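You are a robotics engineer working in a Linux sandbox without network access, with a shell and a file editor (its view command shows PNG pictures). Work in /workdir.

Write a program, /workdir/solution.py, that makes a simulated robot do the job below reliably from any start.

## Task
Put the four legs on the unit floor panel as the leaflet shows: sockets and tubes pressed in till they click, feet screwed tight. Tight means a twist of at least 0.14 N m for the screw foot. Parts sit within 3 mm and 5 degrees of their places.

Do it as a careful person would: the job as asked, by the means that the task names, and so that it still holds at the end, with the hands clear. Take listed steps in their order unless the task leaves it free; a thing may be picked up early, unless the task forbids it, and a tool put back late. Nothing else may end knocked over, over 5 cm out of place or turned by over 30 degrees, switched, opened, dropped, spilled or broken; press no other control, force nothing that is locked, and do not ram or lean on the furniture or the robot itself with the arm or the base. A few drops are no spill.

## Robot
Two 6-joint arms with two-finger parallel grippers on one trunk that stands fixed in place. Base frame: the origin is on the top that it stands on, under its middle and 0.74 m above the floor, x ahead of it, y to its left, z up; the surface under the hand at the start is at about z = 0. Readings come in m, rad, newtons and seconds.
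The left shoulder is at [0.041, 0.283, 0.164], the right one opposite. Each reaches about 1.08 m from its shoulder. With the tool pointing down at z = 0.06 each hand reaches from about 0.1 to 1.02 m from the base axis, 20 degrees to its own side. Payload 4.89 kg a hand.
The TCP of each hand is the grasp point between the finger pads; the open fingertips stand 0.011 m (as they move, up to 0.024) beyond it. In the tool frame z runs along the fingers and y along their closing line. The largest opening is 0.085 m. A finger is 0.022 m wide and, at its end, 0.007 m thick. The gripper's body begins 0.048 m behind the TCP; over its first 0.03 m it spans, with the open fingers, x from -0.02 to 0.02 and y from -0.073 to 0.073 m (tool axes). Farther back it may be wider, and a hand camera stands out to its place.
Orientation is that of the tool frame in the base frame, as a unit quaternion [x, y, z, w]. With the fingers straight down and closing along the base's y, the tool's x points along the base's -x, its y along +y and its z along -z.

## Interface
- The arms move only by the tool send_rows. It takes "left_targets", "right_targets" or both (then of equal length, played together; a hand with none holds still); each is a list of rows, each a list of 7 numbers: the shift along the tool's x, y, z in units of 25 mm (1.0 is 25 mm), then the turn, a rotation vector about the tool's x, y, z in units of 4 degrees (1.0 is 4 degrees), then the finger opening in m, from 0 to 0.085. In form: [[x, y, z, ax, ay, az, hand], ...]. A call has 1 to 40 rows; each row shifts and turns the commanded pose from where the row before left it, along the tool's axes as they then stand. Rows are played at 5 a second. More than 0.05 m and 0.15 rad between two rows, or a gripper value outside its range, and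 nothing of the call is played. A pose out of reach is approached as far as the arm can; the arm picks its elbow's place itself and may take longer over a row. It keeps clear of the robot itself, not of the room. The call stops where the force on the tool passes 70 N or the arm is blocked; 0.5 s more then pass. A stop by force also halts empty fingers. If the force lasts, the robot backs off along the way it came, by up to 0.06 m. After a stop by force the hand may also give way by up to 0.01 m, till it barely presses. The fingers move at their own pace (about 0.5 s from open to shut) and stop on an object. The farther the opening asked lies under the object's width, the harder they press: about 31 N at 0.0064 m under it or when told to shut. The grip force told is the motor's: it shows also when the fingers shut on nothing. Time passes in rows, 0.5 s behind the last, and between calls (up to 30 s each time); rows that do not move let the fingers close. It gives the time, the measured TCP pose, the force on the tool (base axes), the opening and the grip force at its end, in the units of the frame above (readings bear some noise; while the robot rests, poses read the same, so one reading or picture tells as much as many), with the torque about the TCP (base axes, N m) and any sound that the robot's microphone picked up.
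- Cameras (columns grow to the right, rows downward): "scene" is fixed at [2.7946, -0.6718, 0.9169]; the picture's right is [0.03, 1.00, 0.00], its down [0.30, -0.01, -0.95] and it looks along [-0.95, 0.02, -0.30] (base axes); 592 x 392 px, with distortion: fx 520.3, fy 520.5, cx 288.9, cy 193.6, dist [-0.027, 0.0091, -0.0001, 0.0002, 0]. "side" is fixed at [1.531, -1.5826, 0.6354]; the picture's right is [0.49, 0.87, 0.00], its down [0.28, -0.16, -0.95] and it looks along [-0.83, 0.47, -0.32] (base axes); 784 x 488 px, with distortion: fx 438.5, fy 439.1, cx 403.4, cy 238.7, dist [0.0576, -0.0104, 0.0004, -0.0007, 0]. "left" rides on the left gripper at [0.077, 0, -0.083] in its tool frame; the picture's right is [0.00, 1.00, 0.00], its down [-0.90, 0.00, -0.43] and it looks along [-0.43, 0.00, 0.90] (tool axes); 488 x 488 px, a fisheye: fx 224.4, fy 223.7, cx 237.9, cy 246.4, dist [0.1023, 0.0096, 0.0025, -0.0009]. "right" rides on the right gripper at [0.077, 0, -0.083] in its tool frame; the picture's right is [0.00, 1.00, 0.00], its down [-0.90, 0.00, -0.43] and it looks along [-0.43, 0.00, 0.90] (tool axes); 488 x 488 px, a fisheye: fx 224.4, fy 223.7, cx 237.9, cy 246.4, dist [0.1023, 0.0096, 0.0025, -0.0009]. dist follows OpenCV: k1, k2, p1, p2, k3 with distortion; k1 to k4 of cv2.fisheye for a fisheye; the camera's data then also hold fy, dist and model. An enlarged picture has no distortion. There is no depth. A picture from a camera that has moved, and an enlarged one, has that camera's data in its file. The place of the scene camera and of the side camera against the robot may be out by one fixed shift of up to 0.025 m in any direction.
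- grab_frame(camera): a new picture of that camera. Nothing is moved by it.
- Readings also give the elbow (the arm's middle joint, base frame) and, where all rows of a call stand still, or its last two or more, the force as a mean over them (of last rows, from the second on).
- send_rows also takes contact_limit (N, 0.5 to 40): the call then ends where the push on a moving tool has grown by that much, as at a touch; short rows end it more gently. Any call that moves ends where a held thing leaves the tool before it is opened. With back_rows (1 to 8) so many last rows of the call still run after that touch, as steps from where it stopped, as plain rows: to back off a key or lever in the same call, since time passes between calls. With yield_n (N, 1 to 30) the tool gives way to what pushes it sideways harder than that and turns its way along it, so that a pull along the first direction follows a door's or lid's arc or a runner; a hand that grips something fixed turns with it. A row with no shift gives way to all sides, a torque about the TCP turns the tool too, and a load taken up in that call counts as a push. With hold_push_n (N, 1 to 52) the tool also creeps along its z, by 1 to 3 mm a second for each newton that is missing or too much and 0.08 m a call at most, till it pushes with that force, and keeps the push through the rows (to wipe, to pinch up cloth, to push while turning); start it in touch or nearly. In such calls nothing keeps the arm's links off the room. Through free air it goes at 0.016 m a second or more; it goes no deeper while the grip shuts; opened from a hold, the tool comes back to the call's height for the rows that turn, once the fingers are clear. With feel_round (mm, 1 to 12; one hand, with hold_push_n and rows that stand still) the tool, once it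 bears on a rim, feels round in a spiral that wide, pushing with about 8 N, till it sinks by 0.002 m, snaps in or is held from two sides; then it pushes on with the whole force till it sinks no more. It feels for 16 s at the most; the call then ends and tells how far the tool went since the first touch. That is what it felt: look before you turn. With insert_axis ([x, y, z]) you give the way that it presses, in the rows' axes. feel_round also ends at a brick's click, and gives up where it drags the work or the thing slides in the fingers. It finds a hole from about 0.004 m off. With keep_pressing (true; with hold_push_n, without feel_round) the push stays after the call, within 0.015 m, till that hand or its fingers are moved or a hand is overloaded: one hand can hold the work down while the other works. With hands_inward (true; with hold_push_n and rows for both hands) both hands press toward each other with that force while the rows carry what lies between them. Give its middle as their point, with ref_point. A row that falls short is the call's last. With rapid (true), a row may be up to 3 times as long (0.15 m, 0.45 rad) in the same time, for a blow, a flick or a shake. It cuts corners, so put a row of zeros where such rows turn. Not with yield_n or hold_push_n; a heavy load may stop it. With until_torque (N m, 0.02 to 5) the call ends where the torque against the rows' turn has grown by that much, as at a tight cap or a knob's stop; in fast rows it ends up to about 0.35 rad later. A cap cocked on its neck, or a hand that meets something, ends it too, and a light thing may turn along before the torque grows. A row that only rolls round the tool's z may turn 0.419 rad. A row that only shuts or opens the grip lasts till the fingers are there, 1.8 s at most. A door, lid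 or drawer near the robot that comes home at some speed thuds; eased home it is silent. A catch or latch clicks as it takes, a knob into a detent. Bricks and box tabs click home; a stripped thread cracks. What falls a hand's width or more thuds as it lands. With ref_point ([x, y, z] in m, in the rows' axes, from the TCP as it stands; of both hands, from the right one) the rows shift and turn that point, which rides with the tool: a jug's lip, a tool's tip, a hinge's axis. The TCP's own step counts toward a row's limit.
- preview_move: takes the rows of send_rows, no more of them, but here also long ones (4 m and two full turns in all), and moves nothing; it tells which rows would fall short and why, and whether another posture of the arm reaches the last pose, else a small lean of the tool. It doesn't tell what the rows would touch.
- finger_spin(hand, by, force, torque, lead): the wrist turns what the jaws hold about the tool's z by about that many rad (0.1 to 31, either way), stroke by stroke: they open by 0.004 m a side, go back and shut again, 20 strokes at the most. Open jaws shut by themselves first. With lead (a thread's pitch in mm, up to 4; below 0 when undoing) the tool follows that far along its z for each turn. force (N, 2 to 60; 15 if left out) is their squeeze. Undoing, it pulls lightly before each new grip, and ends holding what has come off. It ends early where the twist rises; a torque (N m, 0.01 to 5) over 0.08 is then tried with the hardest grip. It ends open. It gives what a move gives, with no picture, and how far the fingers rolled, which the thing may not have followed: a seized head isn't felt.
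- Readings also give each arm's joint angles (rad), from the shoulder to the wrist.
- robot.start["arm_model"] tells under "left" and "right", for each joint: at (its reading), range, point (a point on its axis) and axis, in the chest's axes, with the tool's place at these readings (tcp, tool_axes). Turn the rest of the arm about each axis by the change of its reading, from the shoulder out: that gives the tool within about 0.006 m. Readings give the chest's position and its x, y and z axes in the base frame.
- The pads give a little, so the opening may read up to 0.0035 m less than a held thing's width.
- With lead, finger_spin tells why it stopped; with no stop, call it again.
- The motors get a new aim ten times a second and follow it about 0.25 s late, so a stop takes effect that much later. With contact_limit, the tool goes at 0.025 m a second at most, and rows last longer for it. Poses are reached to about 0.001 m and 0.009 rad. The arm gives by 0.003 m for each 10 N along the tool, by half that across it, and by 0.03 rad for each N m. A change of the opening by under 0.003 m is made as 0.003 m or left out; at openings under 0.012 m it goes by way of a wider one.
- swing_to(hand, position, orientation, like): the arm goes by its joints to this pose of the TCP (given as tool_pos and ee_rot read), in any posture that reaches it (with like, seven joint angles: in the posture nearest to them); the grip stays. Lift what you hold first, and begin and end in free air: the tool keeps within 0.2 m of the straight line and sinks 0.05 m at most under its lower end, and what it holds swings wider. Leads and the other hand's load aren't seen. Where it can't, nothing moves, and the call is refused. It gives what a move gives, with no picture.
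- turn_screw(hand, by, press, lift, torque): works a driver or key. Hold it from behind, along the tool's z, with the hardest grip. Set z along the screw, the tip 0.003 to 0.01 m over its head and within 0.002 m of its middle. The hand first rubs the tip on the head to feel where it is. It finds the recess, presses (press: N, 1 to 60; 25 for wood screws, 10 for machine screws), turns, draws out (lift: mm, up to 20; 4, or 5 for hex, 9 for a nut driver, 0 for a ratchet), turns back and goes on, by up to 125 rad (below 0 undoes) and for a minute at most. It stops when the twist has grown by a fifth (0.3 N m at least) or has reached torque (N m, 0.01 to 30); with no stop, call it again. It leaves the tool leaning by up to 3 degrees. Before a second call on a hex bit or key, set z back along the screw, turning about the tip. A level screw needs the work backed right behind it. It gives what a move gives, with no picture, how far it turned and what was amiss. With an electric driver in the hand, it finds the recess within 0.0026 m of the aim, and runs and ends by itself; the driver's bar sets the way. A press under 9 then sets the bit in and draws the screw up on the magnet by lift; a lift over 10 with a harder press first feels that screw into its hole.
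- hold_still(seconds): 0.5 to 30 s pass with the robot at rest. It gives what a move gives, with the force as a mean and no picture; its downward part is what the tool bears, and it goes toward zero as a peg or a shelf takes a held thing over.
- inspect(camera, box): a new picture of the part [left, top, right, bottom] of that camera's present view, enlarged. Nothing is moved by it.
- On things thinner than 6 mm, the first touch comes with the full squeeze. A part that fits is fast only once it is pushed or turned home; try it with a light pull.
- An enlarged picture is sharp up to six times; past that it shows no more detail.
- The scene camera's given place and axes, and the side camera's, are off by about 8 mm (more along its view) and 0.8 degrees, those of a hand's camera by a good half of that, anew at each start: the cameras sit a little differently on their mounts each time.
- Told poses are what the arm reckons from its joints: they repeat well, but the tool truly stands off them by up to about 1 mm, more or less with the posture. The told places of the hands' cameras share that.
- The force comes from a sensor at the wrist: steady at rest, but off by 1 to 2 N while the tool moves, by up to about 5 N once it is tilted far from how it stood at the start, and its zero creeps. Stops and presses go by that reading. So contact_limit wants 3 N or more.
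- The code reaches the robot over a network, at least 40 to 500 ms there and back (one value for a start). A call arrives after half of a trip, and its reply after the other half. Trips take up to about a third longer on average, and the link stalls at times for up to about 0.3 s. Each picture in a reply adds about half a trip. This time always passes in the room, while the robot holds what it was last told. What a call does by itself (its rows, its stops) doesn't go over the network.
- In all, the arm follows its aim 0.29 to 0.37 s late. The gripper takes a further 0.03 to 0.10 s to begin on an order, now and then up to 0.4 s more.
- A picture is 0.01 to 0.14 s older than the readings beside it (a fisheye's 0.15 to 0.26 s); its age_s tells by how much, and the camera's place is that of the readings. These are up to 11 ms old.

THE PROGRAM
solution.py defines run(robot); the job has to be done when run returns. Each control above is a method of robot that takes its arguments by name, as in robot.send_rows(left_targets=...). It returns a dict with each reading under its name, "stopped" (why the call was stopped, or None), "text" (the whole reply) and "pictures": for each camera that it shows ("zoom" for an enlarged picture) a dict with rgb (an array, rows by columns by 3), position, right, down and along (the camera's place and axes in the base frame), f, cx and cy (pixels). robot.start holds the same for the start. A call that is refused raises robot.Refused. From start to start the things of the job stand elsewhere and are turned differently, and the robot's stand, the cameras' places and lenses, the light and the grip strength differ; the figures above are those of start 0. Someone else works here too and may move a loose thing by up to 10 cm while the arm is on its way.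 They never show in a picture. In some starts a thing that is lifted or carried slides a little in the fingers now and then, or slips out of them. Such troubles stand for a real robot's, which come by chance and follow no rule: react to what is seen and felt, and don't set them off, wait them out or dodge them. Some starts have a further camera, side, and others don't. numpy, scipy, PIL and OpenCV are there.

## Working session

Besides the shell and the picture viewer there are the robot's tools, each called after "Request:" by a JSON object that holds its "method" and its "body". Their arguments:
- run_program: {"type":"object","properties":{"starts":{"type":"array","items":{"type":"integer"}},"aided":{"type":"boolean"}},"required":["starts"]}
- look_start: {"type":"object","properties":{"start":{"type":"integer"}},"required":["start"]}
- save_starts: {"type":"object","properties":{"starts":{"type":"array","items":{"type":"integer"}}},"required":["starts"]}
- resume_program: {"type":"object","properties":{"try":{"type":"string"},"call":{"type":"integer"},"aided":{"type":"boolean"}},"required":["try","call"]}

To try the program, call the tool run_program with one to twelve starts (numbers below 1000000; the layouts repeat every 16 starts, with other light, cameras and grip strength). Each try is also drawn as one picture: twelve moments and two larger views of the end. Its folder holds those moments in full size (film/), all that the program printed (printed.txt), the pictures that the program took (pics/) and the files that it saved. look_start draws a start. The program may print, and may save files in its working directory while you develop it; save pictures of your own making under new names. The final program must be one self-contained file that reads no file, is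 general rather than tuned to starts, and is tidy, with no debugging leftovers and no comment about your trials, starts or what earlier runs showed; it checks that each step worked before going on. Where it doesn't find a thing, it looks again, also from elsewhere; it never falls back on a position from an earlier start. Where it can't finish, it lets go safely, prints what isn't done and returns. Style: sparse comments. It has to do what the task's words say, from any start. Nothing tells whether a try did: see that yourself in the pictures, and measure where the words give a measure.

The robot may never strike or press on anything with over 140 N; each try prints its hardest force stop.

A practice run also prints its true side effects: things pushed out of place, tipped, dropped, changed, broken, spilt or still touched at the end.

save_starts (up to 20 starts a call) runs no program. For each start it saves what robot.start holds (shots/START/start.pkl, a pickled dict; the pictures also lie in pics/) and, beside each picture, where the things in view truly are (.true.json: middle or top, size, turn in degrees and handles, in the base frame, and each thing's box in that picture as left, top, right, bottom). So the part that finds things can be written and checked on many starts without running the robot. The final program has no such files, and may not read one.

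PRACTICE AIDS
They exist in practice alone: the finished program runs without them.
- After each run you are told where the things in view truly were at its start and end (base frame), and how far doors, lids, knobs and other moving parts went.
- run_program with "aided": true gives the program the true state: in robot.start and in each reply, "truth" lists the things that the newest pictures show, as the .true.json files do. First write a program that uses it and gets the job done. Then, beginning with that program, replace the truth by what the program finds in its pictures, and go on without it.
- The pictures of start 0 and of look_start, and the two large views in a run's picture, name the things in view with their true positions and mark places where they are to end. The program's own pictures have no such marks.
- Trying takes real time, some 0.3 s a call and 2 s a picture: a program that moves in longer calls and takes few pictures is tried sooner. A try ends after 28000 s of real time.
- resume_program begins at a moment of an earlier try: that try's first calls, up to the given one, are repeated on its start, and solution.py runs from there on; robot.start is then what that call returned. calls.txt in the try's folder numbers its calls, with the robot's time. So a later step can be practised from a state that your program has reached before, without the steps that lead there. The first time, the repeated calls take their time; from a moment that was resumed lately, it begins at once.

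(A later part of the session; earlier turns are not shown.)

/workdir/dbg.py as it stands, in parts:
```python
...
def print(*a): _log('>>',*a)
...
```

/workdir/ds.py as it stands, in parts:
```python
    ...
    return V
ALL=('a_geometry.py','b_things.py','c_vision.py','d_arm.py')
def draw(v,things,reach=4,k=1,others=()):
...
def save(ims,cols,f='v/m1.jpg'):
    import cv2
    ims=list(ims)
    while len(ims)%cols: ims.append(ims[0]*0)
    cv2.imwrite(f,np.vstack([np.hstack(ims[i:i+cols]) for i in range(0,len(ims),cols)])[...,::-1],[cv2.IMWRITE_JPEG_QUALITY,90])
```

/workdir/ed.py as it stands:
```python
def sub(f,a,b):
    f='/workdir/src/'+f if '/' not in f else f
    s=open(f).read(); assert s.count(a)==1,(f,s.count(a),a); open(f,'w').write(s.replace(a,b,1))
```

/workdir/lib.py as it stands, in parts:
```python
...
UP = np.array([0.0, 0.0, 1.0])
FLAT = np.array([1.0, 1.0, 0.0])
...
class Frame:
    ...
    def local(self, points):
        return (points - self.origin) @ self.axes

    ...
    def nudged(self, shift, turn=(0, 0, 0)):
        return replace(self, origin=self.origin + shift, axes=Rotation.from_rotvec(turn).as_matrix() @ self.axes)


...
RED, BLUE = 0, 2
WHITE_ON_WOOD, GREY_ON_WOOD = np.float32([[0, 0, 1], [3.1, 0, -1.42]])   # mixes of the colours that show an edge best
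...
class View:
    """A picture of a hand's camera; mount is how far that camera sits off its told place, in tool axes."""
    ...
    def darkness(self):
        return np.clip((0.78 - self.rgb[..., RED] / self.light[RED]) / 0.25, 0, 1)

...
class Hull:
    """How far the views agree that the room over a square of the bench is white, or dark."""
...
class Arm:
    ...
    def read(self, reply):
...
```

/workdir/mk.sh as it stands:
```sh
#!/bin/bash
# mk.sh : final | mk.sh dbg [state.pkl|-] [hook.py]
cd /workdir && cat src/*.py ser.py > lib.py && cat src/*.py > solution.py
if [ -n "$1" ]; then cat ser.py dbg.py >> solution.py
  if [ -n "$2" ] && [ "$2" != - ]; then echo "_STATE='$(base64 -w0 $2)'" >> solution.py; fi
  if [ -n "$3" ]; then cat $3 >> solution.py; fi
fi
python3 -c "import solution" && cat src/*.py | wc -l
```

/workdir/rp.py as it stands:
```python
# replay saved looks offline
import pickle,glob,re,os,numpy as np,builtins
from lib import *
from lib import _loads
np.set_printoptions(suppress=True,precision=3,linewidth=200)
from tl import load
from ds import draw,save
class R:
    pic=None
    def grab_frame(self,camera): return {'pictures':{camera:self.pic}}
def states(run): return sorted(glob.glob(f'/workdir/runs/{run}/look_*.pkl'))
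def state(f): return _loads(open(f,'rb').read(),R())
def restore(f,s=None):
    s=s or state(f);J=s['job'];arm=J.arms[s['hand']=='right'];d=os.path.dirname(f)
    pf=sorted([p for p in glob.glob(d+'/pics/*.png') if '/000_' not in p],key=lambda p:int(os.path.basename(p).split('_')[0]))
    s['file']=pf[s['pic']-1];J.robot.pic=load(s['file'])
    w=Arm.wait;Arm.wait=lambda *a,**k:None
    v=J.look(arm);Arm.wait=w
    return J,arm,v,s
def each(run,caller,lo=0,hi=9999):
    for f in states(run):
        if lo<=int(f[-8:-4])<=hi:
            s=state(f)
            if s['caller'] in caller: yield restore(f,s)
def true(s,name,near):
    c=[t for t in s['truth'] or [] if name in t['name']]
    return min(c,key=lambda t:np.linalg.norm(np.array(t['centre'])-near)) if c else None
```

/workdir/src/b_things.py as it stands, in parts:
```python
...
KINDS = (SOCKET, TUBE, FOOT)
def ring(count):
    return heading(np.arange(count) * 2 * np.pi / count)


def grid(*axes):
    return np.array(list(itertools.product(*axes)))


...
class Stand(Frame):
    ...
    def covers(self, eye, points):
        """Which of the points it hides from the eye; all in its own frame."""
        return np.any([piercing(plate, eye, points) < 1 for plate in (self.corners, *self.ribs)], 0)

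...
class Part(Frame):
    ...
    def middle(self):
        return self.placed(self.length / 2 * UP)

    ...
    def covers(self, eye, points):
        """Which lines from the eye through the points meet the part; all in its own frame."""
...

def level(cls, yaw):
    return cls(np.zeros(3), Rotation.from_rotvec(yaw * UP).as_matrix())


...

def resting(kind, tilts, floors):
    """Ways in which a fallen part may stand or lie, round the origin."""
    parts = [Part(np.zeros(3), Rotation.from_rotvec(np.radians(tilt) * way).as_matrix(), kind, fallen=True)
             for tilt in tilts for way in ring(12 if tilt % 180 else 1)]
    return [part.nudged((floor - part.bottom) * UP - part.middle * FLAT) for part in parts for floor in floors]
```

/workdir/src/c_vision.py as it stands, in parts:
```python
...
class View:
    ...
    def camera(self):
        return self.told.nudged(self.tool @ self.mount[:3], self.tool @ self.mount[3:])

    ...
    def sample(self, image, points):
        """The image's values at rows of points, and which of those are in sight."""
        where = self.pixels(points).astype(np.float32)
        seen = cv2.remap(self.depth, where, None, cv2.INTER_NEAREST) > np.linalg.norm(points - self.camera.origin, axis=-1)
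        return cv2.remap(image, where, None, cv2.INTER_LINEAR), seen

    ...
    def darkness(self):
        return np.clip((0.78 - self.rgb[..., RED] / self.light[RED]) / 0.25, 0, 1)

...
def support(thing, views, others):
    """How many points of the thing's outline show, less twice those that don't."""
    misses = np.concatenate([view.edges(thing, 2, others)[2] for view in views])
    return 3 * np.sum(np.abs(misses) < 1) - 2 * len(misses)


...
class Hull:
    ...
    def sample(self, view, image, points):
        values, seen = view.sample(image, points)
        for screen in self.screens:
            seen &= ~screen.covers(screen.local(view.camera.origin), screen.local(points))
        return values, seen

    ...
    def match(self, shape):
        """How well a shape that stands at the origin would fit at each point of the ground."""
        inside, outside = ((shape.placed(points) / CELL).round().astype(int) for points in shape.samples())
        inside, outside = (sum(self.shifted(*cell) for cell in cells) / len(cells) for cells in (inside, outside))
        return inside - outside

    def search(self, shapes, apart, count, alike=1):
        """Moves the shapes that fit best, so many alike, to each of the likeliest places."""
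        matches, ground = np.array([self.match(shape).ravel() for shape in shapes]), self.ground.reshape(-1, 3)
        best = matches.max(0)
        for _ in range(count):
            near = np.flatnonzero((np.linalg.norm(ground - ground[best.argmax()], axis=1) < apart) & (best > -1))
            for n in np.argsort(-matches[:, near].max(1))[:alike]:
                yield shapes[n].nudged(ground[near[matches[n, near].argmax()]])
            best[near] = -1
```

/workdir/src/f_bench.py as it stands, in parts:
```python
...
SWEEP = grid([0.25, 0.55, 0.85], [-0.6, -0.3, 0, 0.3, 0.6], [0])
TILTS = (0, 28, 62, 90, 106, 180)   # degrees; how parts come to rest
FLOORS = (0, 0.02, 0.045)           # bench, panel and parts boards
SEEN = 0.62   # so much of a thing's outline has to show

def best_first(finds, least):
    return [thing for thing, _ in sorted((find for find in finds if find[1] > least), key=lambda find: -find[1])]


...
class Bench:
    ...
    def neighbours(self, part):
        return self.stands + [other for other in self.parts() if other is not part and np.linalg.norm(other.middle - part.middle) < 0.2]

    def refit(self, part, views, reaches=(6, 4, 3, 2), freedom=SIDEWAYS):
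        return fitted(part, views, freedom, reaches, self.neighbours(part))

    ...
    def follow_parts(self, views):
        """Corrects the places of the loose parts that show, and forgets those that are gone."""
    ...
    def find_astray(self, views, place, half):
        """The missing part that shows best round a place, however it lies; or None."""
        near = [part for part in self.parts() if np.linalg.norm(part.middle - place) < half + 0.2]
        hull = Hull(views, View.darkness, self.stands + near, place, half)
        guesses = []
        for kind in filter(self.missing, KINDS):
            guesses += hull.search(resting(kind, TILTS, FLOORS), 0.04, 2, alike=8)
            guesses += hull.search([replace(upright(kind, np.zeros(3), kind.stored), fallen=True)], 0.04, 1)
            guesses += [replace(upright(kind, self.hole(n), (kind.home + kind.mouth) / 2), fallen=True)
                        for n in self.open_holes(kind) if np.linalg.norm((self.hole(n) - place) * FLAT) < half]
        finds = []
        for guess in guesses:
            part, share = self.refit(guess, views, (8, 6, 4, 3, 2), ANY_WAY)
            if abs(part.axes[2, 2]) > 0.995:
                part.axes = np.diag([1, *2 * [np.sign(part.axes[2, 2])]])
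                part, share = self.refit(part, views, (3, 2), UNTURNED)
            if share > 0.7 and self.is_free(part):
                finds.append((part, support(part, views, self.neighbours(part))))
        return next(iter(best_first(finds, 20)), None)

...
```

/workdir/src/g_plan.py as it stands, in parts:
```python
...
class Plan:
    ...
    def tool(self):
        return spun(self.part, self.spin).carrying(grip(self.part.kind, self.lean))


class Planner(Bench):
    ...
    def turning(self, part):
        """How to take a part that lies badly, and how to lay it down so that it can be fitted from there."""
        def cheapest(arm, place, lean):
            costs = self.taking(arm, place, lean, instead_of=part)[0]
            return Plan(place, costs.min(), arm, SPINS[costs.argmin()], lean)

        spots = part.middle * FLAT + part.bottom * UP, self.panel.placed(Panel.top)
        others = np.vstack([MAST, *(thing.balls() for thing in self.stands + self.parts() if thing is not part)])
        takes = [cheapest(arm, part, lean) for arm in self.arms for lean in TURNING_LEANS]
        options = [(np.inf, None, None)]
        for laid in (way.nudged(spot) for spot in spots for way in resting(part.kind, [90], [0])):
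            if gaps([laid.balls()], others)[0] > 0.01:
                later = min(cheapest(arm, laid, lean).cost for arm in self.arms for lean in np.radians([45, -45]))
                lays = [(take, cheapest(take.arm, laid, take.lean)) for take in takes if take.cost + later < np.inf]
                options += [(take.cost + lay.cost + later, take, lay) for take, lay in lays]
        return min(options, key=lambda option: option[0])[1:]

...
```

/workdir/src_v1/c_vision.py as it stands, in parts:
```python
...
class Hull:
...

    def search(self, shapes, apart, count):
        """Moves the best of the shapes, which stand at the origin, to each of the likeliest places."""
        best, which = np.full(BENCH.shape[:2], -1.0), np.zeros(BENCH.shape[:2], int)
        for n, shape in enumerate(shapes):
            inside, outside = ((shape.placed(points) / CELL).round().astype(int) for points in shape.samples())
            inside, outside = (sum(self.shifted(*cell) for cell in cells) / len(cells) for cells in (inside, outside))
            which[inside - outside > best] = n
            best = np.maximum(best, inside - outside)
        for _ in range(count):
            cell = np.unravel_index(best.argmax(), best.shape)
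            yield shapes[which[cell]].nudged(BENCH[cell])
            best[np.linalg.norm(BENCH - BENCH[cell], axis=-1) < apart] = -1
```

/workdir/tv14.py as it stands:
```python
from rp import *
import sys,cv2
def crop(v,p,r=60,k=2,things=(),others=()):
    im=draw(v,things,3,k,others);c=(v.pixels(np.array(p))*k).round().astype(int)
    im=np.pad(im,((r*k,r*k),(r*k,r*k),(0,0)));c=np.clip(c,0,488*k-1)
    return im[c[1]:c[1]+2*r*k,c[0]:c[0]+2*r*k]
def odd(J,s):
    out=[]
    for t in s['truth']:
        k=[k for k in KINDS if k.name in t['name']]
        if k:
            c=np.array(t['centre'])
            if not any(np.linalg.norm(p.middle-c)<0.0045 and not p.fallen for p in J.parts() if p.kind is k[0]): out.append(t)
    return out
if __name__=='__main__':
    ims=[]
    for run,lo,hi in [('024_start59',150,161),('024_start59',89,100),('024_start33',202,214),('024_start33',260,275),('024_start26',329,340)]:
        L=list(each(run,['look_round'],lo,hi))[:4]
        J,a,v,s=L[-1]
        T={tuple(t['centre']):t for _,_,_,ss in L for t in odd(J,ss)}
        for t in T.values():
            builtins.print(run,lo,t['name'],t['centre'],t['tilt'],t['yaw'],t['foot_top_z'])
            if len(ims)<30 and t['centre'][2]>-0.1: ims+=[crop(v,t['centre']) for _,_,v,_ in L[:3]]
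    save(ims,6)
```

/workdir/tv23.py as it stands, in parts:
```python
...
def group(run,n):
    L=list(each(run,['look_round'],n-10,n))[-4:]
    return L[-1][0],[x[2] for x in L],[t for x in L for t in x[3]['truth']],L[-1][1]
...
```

View /workdir/v/m1.jpg

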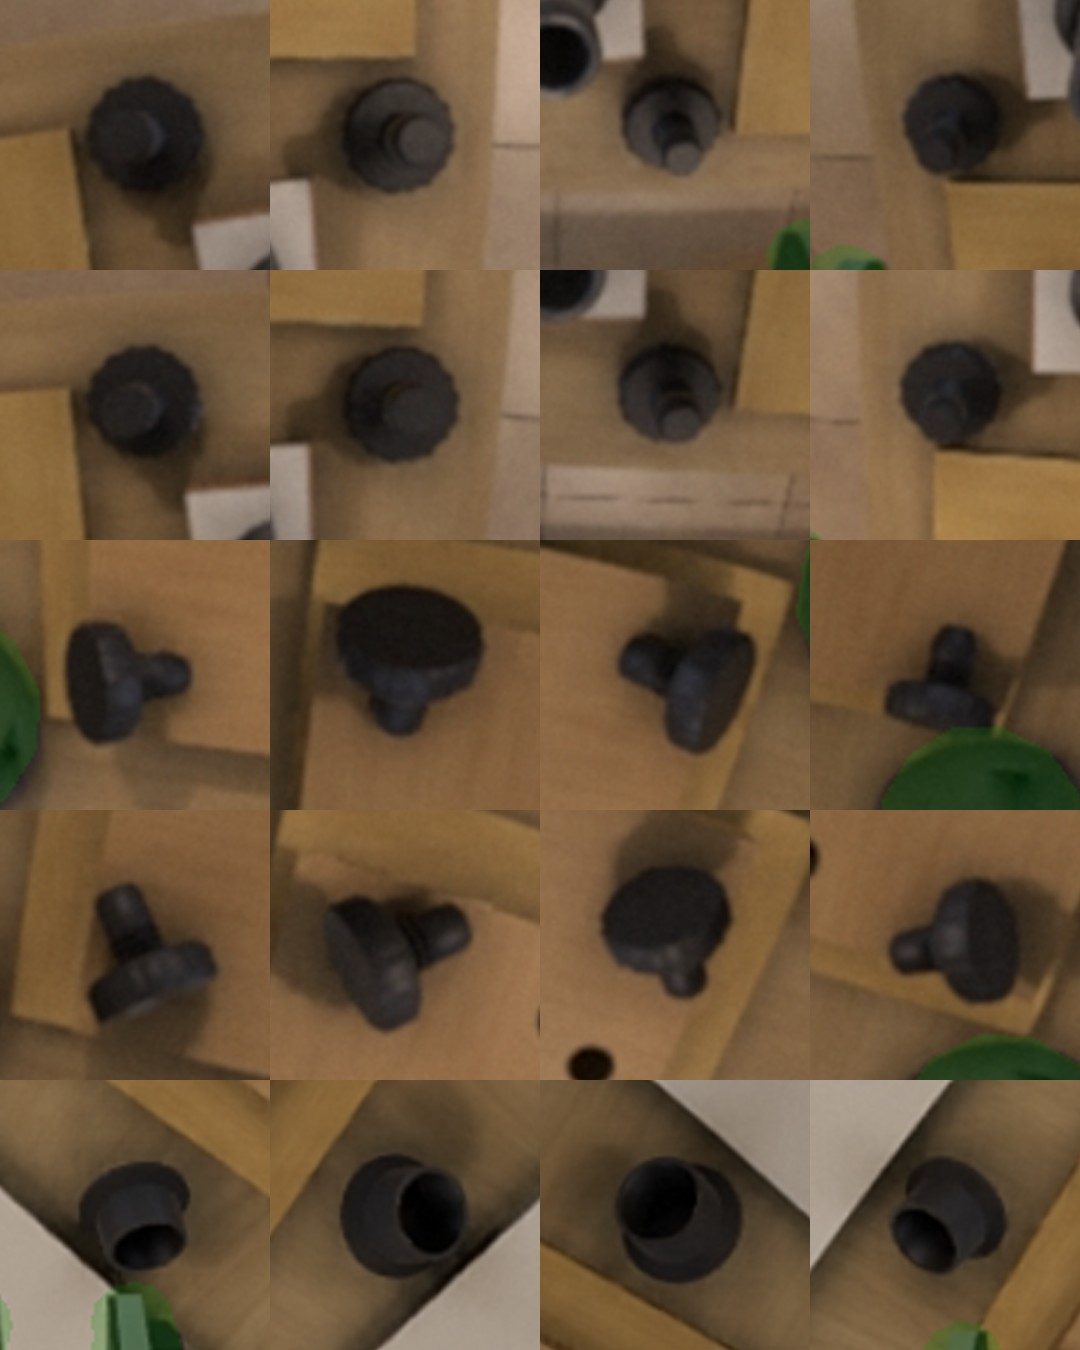

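```bash
cd /workdir; cat > /tmp/e.py <<'E'
from ed import sub
sub('c_vision.py','''    def search(self, shapes, apart, count, alike=1):
        """Moves the shapes that fit best, so many alike, to each of the likeliest places."""
        matches, ground = np.array([self.match(shape).ravel() for shape in shapes]), self.ground.reshape(-1, 3)
        best = matches.max(0)
        for _ in range(count):
            near = np.flatnonzero((np.linalg.norm(ground - ground[best.argmax()], axis=1) < apart) & (best > -1))
            for n in np.argsort(-matches[:, near].max(1))[:alike]:
                yield shapes[n].nudged(ground[near[matches[n, near].argmax()]])
            best[near] = -1
''','''    def search(self, shapes, apart, count):
        """Moves the shape that fits best to each of the likeliest places."""
        matches, ground = np.array([self.match(shape).ravel() for shape in shapes]), self.ground.reshape(-1, 3)
        best = matches.max(0)
        for _ in range(count):
            at = best.argmax()
            yield shapes[matches[:, at].argmax()].nudged(ground[at])
            best[np.linalg.norm(ground - ground[at], axis=1) < apart] = -1

    def overlaid(self, parts, place):
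        """Moves each part from the origin to where, near the place, it covers most of what shows; gives it with that area."""
        step, span = 0.004, np.arange(-28, 29)
        shifts = grid(*3 * [np.arange(-0.04, 0.041, 0.005)])
        areas = np.zeros((len(parts), len(shifts)))
        for view, image in self.images:
            eye = view.camera.origin - place
            across = np.linalg.svd([eye])[2][1:]
            canvas = step * grid(span, span).reshape(len(span), -1, 2) @ across
            values, seen = self.sample(view, image, place + canvas)
            cells = (shifts @ across.T / (1 - shifts @ eye / (eye @ eye))[:, None] / step - span[0]).T
            for area, part in zip(areas, parts):
                shadow = part.covers(part.local(eye), part.local(canvas[14:-14, 14:-14]))
                sums = cv2.filter2D((2 * values - 1) * seen, -1, shadow.astype(np.float32), borderType=cv2.BORDER_CONSTANT)
                area += ndimage.map_coordinates(sums, cells, order=1)
        return [(part.nudged(place + shifts[area.argmax()]), area.max()) for part, area in zip(parts, areas)]
''')
sub('b_things.py','''def level(cls, yaw):''','''class Blob(Frame):
    """Anything of about a part's size."""

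    def samples(self):
        return 0.01 * ring(6), 0.06 * ring(12)


def level(cls, yaw):''')
sub('b_things.py','''def resting(kind, tilts, floors):
    """Ways in which a fallen part may stand or lie, round the origin."""
    parts = [Part(np.zeros(3), Rotation.from_rotvec(np.radians(tilt) * way).as_matrix(), kind, fallen=True)
             for tilt in tilts for way in ring(12 if tilt % 180 else 1)]
    return [part.nudged((floor - part.bottom) * UP - part.middle * FLAT) for part in parts for floor in floors]
''','''def tumbled(kind, tilts):
    """A fallen part, tilted by so many degrees in all directions, with its middle at the origin."""
    parts = [Part(np.zeros(3), Rotation.from_rotvec(np.radians(tilt) * way).as_matrix(), kind, fallen=True)
             for tilt in tilts for way in ring(1 + int(17.5 * np.sin(np.radians(tilt))))]
    return [part.nudged(-part.middle) for part in parts]
''')
sub('f_bench.py','''TILTS = (0, 28, 62, 90, 106, 180)   # degrees; how parts come to rest
FLOORS = (0, 0.02, 0.045)           # bench, panel and parts boards
''','''TILTS = (0, 28, 48, 68, 90, 110, 135, 180)
''')
s=open('src/f_bench.py').read()
a=s.index("        guesses = []\n        for kind in filter(self.missing");b=s.index("        finds = []\n        for guess in guesses:")
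s=s[:a]+'''        shapes = [part for kind in filter(self.missing, KINDS) for part in tumbled(kind, TILTS)]
        shapes += [replace(part, sunk=part.kind.sunk) for part in shapes if part.kind.sunk and part.axes[2, 2] > 0.99]
        blobs = hull.search([Blob(height * UP, np.eye(3)) for height in (0.02, 0.04, 0.06, 0.09, 0.13)], 0.04, 10)
        guesses = best_first([find for blob in blobs for find in hull.overlaid(shapes, blob.origin)], 40)[:12]
'''+s[b:]
open('src/f_bench.py','w').write(s)
sub('g_plan.py','''        for laid in (way.nudged(spot) for spot in spots for way in resting(part.kind, [90], [0])):''','''        for laid in (way.nudged(spot - way.bottom * UP) for spot in spots for way in tumbled(part.kind, [90])):''')
E
PYTHONPATH=. python3 /tmp/e.py; ./mk.sh dbg; cat > tv24.py <<'E'
# all recorded survey groups with a stray in range: is it found?
from rp import *
import sys,time
def groups(run):
    G=[]
    for J,a,v,s in each(run,['look_round'],76):
        if 'survey' not in s['stack']: continue
        if not G or len(G[-1])==4: G.append([])
        G[-1].append((J,a,v,s))
    return G
if __name__=='__main__':
  for run in sys.argv[1:]:
    done=set();ok=0;tt=[]
    for g in groups(run)[:34]:
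        J,a,v,s=g[-1];V=[x[2] for x in g];place=a.tool.origin*FLAT
        T={tuple(t['centre']):t for x in g for t in x[3]['truth'] if any(k.name in t['name'] for k in KINDS)}
        J.loose=[p for p in J.loose if not p.fallen and abs(p.middle[0]-.55)<.4 and (not any(np.linalg.norm((p.middle-c)[:2])<.02 and abs(p.middle[2]-c[2])>.002 for c in T))]
        key=(tuple(place.round(1)),len(J.parts()))
        if key in done or not any(map(J.missing,KINDS)): continue
        done.add(key)
        t=time.time();J.follow_parts(V);out=[]
        while any(map(J.missing,KINDS)) and (p:=J.find_astray(V,place,0.27)):
            c=min(T,key=lambda c:np.linalg.norm(p.middle-c));tilt=np.degrees(np.arccos(p.axes[2,2]))
            if np.linalg.norm(p.middle-c)>.004 or abs(tilt-T[c]['tilt'])>6: out.append(f"{p.kind.name} err {np.round((p.middle-c)*1000)} tilt {tilt:.0f}/{T[c]['tilt']} sup {support(p,V,J.neighbours(p))} sh {J.refit(p,V,(2,))[1]:.2f}")
            else: ok+=1
            J.loose.append(p)
        miss=[(c,T[c]['tilt']) for c in T if c[2]>-.1 and np.abs(c-place)[:2].max()<.27 and not any(np.linalg.norm(p.middle-c)<.014 for p in J.parts())]
        tt.append(time.time()-t)
        if out or miss: builtins.print(run[4:],s['n'],place[:2].round(2),out,'MISSED '+str(miss) if miss else '',flush=True)
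    builtins.print(run,'ok',ok,'time',np.round(np.mean(tt),1))
E
(python3 tv24.py 024_start59 024_start26 026_start139 026_start129 > /tmp/a.txt 2>&1 &  python3 tv24.py 026_start143 024_start33 024_start31 > /tmp/b.txt 2>&1; wait); cat /tmp/a.txt /tmp/b.txt | cut -c1-250
```

```text
1481
start59 100 [ 0.84 -0.34] [] MISSED [((0.812, -0.562, 0.048), 38)]
start59 124 [ 0.65 -0.31] [] MISSED [((0.812, -0.562, 0.048), 38)]
start59 137 [ 0.76 -0.23] [] MISSED [((0.654, -0.325, 0.039), 0)]
start59 161 [ 0.84 -0.34] [] MISSED [((0.654, -0.325, 0.039), 0), ((0.856, -0.561, 0.03), 27), ((0.826, -0.401, 0.021), 27)]
start59 174 [ 0.76 -0.23] [] MISSED [((0.654, -0.325, 0.039), 0), ((0.826, -0.401, 0.021), 27)]
start59 199 [ 0.7  -0.58] ['socket err [ 2. -1. -4.] tilt 172/27 sup 32 sh 0.71'] 
start59 224 [ 0.81 -0.3 ] [] MISSED [((0.654, -0.325, 0.039), 0), ((0.856, -0.561, 0.03), 27), ((0.826, -0.401, 0.021), 27)]
start59 305 [ 0.82 -0.41] [] MISSED [((0.856, -0.561, 0.03), 27), ((0.895, -0.524, 0.059), 0), ((0.826, -0.401, 0.021), 27)]
start59 528 [ 0.76 -0.23] [] MISSED [((0.826, -0.401, 0.021), 27)]
024_start59 ok 7 time 6.1
start26 286 [0.69 0.15] [] MISSED [((0.762, 0.082, 0.059), 0)]
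024_start26 ok 0 time 3.2
start139 144 [ 0.85 -0.3 ] [] MISSED [((0.761, -0.406, 0.021), 28)]
start139 249 [ 0.71 -0.53] [] MISSED [((0.705, -0.527, 0.032), 0)]
start139 419 [0.81 0.12] ['foot err [-1.  4.  1.] tilt 14/0 sup 238 sh 1.00'] 
start139 469 [0.71 0.03] ['foot err [ 4. -1.  2.] tilt 14/0 sup 217 sh 0.97'] 
start139 581 [ 0.79 -0.06] ['foot err [5. 2. 1.] tilt 15/0 sup 173 sh 0.90'] 
026_start139 ok 5 time 3.9
start129 389 [0.22 0.13] [] MISSED [((0.223, 0.132, 0.037), 0)]
start129 469 [0.36 0.01] ['foot err [-4.  7.  2.] tilt 27/0 sup 154 sh 0.86'] 
026_start129 ok 8 time 4.4
start143 399 [0.53 0.27] ['foot err [  0.  -0. -34.] tilt 0/180 sup 193 sh 0.92'] MISSED [((0.538, 0.379, 0.024), 180)]
start143 411 [0.55 0.3 ] ['foot err [ -1.  -0. -33.] tilt 6/180 sup 223 sh 0.95'] MISSED [((0.538, 0.379, 0.024), 180)]
start143 511 [0.31 0.33] [] MISSED [((0.213, 0.364, 0.057), 48), ((0.538, 0.379, 0.024), 180)]
start143 524 [0.25 0.3 ] [] MISSED [((0.213, 0.364, 0.057), 48)]
026_start143 ok 9 time 4.3
start33 341 [ 0.72 -0.35] ['socket err [-0. -1.  1.] tilt 9/0 sup 301 sh 0.97'] 
start33 419 [ 0.72 -0.35] ['socket err [-0. -1.  1.] tilt 7/0 sup 305 sh 0.98'] 
024_start33 ok 3 time 4.3
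024_start31 ok 1 time 4.2
```

```bash
cd /workdir; cat > tv25.py <<'E'
from rp import *
from tv23 import group
from tv14 import crop
CASES=[('024_start59',137,(0.654,-0.325,0.039)),('024_start59',174,(0.826,-0.401,0.021)),('026_start139',249,(0.705,-0.527,0.032)),('026_start143',511,(0.213,0.364,0.057)),('026_start129',389,(0.223,0.132,0.037)),('024_start26',286,(0.762,0.082,0.059))]
ims=[]
for run,n,c in CASES:
    J,V,T,a=group(run,n);place=a.tool.origin*FLAT;half=.27
    J.loose=[p for p in J.loose if not p.fallen and np.linalg.norm(p.middle-c)>.02]
    near = [part for part in J.parts() if np.linalg.norm(part.middle - place) < half + 0.2]
    hull = Hull(V, View.darkness, J.stands + near, place, half)
    shapes = [part for kind in filter(J.missing, KINDS) for part in tumbled(kind, TILTS)]
    o=[]
    for b in hull.search([Blob(height * UP, np.eye(3)) for height in (0.02, 0.04, 0.06, 0.09, 0.13)], 0.04, 10):
        p,s=max(hull.overlaid(shapes,b.origin),key=lambda f:f[1])
        o.append((int(np.linalg.norm(b.origin-c)*1000),int(b.origin[2]*100),int(s),int(np.linalg.norm(p.middle-c)*1000),int(np.degrees(np.arccos(p.axes[2,2])))))
    builtins.print(run,n,o)
    ims.append(np.repeat((V[0].darkness()*255*(V[0].depth>1)).astype(np.uint8)[::2,::2,None],3,2));ims.append(V[0].rgb.astype(np.uint8)[::2,::2])
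save(ims,4)
E
python3 tv25.py
```

```text
024_start59 137 [(17, 4, 481, 6, 0), (29, 2, 560, 4, 0), (382, 2, 421, 425, 135), (366, 6, 565, 411, 135), (363, 9, 614, 403, 135), (388, 2, 418, 411, 135), (381, 9, 616, 398, 135), (365, 4, 405, 416, 135), (361, 6, 428, 401, 135), (409, 9, 495, 425, 135)]
024_start59 174 [(7, 2, 416, 10, 135), (102, 9, 226, 120, 110), (192, 2, 434, 235, 135), (196, 2, 434, 222, 135), (268, 9, 601, 287, 135), (183, 4, 408, 211, 135), (227, 9, 581, 274, 135), (213, 6, 493, 263, 135), (79, 9, 228, 31, 110), (301, 9, 600, 287, 135)]
026_start139 249 [(28, 6, 462, 8, 27), (270, 6, 481, 305, 135), (306, 6, 426, 323, 135), (269, 9, 510, 298, 135), (285, 6, 468, 309, 135), (258, 9, 502, 293, 135), (332, 6, 383, 342, 135), (250, 13, 467, 277, 135), (281, 9, 414, 304, 135), (317, 13, 160, 355, 110)]
026_start143 511 [(307, 2, 356, 324, 27), (10, 6, 470, 19, 27), (92, 6, 605, 115, 27), (123, 2, 515, 112, 27), (130, 2, 467, 130, 48), (271, 9, 194, 289, 135), (256, 6, 215, 272, 27), (52, 2, 571, 19, 27), (353, 13, 42, 321, 109), (408, 4, 242, 437, 110)]
026_start129 389 [(27, 6, 478, 7, 0), (207, 13, 550, 222, 27), (235, 9, 589, 213, 27), (257, 2, 564, 263, 48), (291, 2, 495, 271, 68), (273, 2, 366, 248, 27), (211, 13, 484, 248, 68), (241, 6, 518, 227, 27), (280, 2, 494, 264, 48), (232, 9, 538, 253, 48)]
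024_start26 286 [(31, 9, 182, 9, 0), (426, 13, 154, 446, 90), (368, 9, 364, 314, 90), (314, 6, 466, 324, 90), (301, 4, 32, 312, 27), (330, 9, 458, 324, 90), (217, 13, 332, 214, 110), (218, 13, 192, 250, 89), (122, 4, 14, 124, 0), (225, 2, 29, 240, 27)]
```

View /workdir/v/m1.jpg

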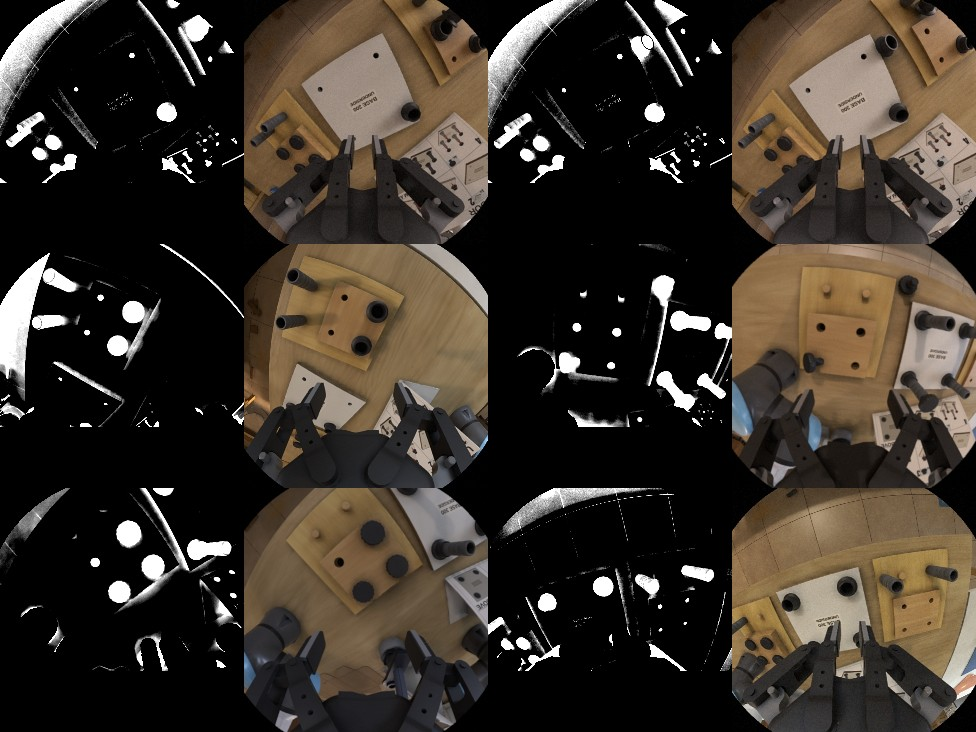

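```bash
cd /workdir; cat > /tmp/e.py <<'E'
from ed import sub
sub('c_vision.py','np.clip((0.78 - self.rgb[..., RED] / self.light[RED]) / 0.25, 0, 1)','np.clip((0.85 - self.rgb @ (GREY_ON_WOOD / self.light)) / 0.35, 0, 1)')
s=open('src/c_vision.py').read()
a=s.index("    def overlaid(")
s=s[:a]+'''    def overlaid(self, parts, place, reach):
        """Moves each part from the origin to where near the place its silhouette stands out best; gives it with that contrast."""
        step, span = 0.004, np.arange(-28, 29)
        shifts = grid(*3 * [np.arange(-reach, reach + 0.001, 0.005)])
        contrasts = np.zeros((len(parts), len(shifts)))
        for view, image in self.images:
            eye = view.camera.origin - place
            across = np.linalg.svd([eye])[2][1:]
            canvas = step * grid(span, span).reshape(len(span), -1, 2) @ across
            values, seen = self.sample(view, image, place + canvas)
            cells = (shifts @ across.T / (1 - shifts @ eye / (eye @ eye))[:, None] / step - span[0]).T
            for contrast, part in zip(contrasts, parts):
                inside = part.covers(part.local(eye), part.local(canvas[11:-11, 11:-11]))
                around = ndimage.binary_dilation(inside, iterations=3) & ~inside
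                template = (inside / inside.sum() - around / around.sum()) / len(self.images)
                contrast += ndimage.map_coordinates(cv2.filter2D((values - 0.5) * seen, -1, template), cells, order=1)
        return [(part.nudged(place + shifts[contrast.argmax()]), contrast.max()) for part, contrast in zip(parts, contrasts)]
'''
open('src/c_vision.py','w').write(s)
sub('f_bench.py','''        guesses = best_first([find for blob in blobs for find in hull.overlaid(shapes, blob.origin)], 40)[:12]
''','''        roughly = best_first([max(hull.overlaid(shapes, blob.origin, 0.04), key=lambda find: find[1]) for blob in blobs], 0.2)
        guesses = [guess for rough in roughly[:3] for guess in best_first(hull.overlaid(shapes, rough.middle, 0.035), 0.2)[:6]]
''')
E
PYTHONPATH=. python3 /tmp/e.py; ./mk.sh dbg; sed -i 's/hull.overlaid(shapes,b.origin)/hull.overlaid(shapes,b.origin,.04)/; s/int(s),int(np/int(s*100),int(np/' tv25.py; python3 tv25.py; (python3 tv24.py 024_start59 024_start26 026_start139  > /tmp/a.txt 2>&1 &  python3 tv24.py 026_start143 024_start33 024_start31 026_start129 > /tmp/b.txt 2>&1; wait); cat /tmp/a.txt /tmp/b.txt | cut -c1-250
```

```text
1483
024_start59 137 [(19, 2, 73, 4, 0), (399, 13, 14, 420, 110), (39, 2, 66, 4, 0), (336, 9, 32, 361, 110), (408, 13, 15, 411, 68), (186, 13, 24, 157, 89), (220, 13, 20, 223, 110), (190, 13, 10, 219, 27), (384, 13, 25, 332, 110), (383, 13, 13, 365, 68)]
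024_start59 174 [(13, 2, 67, 6, 27), (115, 9, 30, 135, 89), (82, 9, 54, 33, 110), (122, 13, 21, 110, 89), (28, 2, 65, 12, 27), (297, 13, 13, 330, 27), (196, 6, 38, 188, 0), (353, 13, 22, 337, 89), (427, 9, 32, 442, 110), (259, 13, 13, 266, 135)]
026_start139 249 [(19, 2, 88, 17, 180), (27, 2, 88, 2, 0), (331, 13, 8, 294, 48), (334, 13, 9, 381, 89), (329, 13, 11, 302, 135), (320, 13, 7, 322, 110), (112, 2, 41, 100, 0), (195, 4, 26, 195, 89), (214, 6, 19, 222, 89), (260, 6, 10, 274, 68)]
026_start143 511 [(3, 6, 73, 5, 48), (307, 2, 59, 317, 135), (92, 6, 37, 121, 89), (130, 2, 36, 130, 135), (109, 4, 34, 130, 109), (326, 6, 19, 375, 110), (367, 13, 15, 340, 48), (157, 13, 23, 171, 135), (393, 9, 11, 361, 48), (354, 13, 14, 310, 135)]
026_start129 389 [(25, 6, 85, 33, 180), (273, 2, 39, 297, 68), (220, 9, 32, 206, 135), (250, 4, 36, 266, 90), (196, 13, 29, 202, 110), (231, 4, 39, 229, 110), (217, 13, 31, 221, 0), (238, 9, 34, 245, 90), (251, 4, 41, 220, 89), (301, 2, 39, 279, 90)]
024_start26 286 [(31, 9, 56, 9, 0), (321, 13, 20, 353, 48), (355, 9, 21, 383, 68), (426, 13, 15, 427, 68), (301, 4, 26, 295, 27), (122, 4, 27, 132, 27), (212, 4, 26, 240, 48), (195, 13, 13, 153, 48), (358, 13, 18, 318, 68), (340, 13, 16, 296, 48)]
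start59 124 [ 0.65 -0.31] [] MISSED [((0.812, -0.562, 0.048), 38)]
start59 161 [ 0.84 -0.34] [] MISSED [((0.826, -0.401, 0.021), 27)]
start59 305 [ 0.82 -0.41] ['tube err [ 1. -0. -2.] tilt 180/0 sup 169 sh 0.82'] 
start59 528 [ 0.76 -0.23] ['socket err [0. 1. 1.] tilt 144/0 sup 97 sh 0.77'] 
024_start59 ok 21 time 12.1
024_start26 ok 1 time 5.4
start139 419 [0.81 0.12] ['foot err [-1.  4.  1.] tilt 14/0 sup 241 sh 0.99'] 
start139 469 [0.71 0.03] ['foot err [ 4. -1.  2.] tilt 14/0 sup 216 sh 0.96'] 
start139 581 [ 0.79 -0.06] ['foot err [4. 2. 1.] tilt 15/0 sup 168 sh 0.89'] 
026_start139 ok 7 time 6.4
start143 411 [0.55 0.3 ] ['foot err [-1. -1.  0.] tilt 174/180 sup 213 sh 0.96'] 
start143 449 [0.85 0.3 ] ['foot err [ 0. -1. -0.] tilt 174/180 sup 167 sh 0.91'] 
start143 511 [0.31 0.33] [] MISSED [((0.538, 0.379, 0.024), 180)]
026_start143 ok 14 time 6.6
start33 366 [0.69 0.08] ['socket err [ 1. -0. -1.] tilt 143/0 sup 79 sh 0.81'] 
start33 419 [ 0.72 -0.35] ['socket err [-1. -1.  2.] tilt 11/0 sup 294 sh 0.96'] 
024_start33 ok 4 time 5.9
start31 151 [0.66 0.16] ['socket err [-0. -1. -1.] tilt 6/0 sup 255 sh 0.94'] 
024_start31 ok 0 time 6.4
start129 389 [0.22 0.13] ['foot err [-1. -3.  1.] tilt 14/0 sup 235 sh 0.98'] 
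026_start129 ok 9 time 6.7
```

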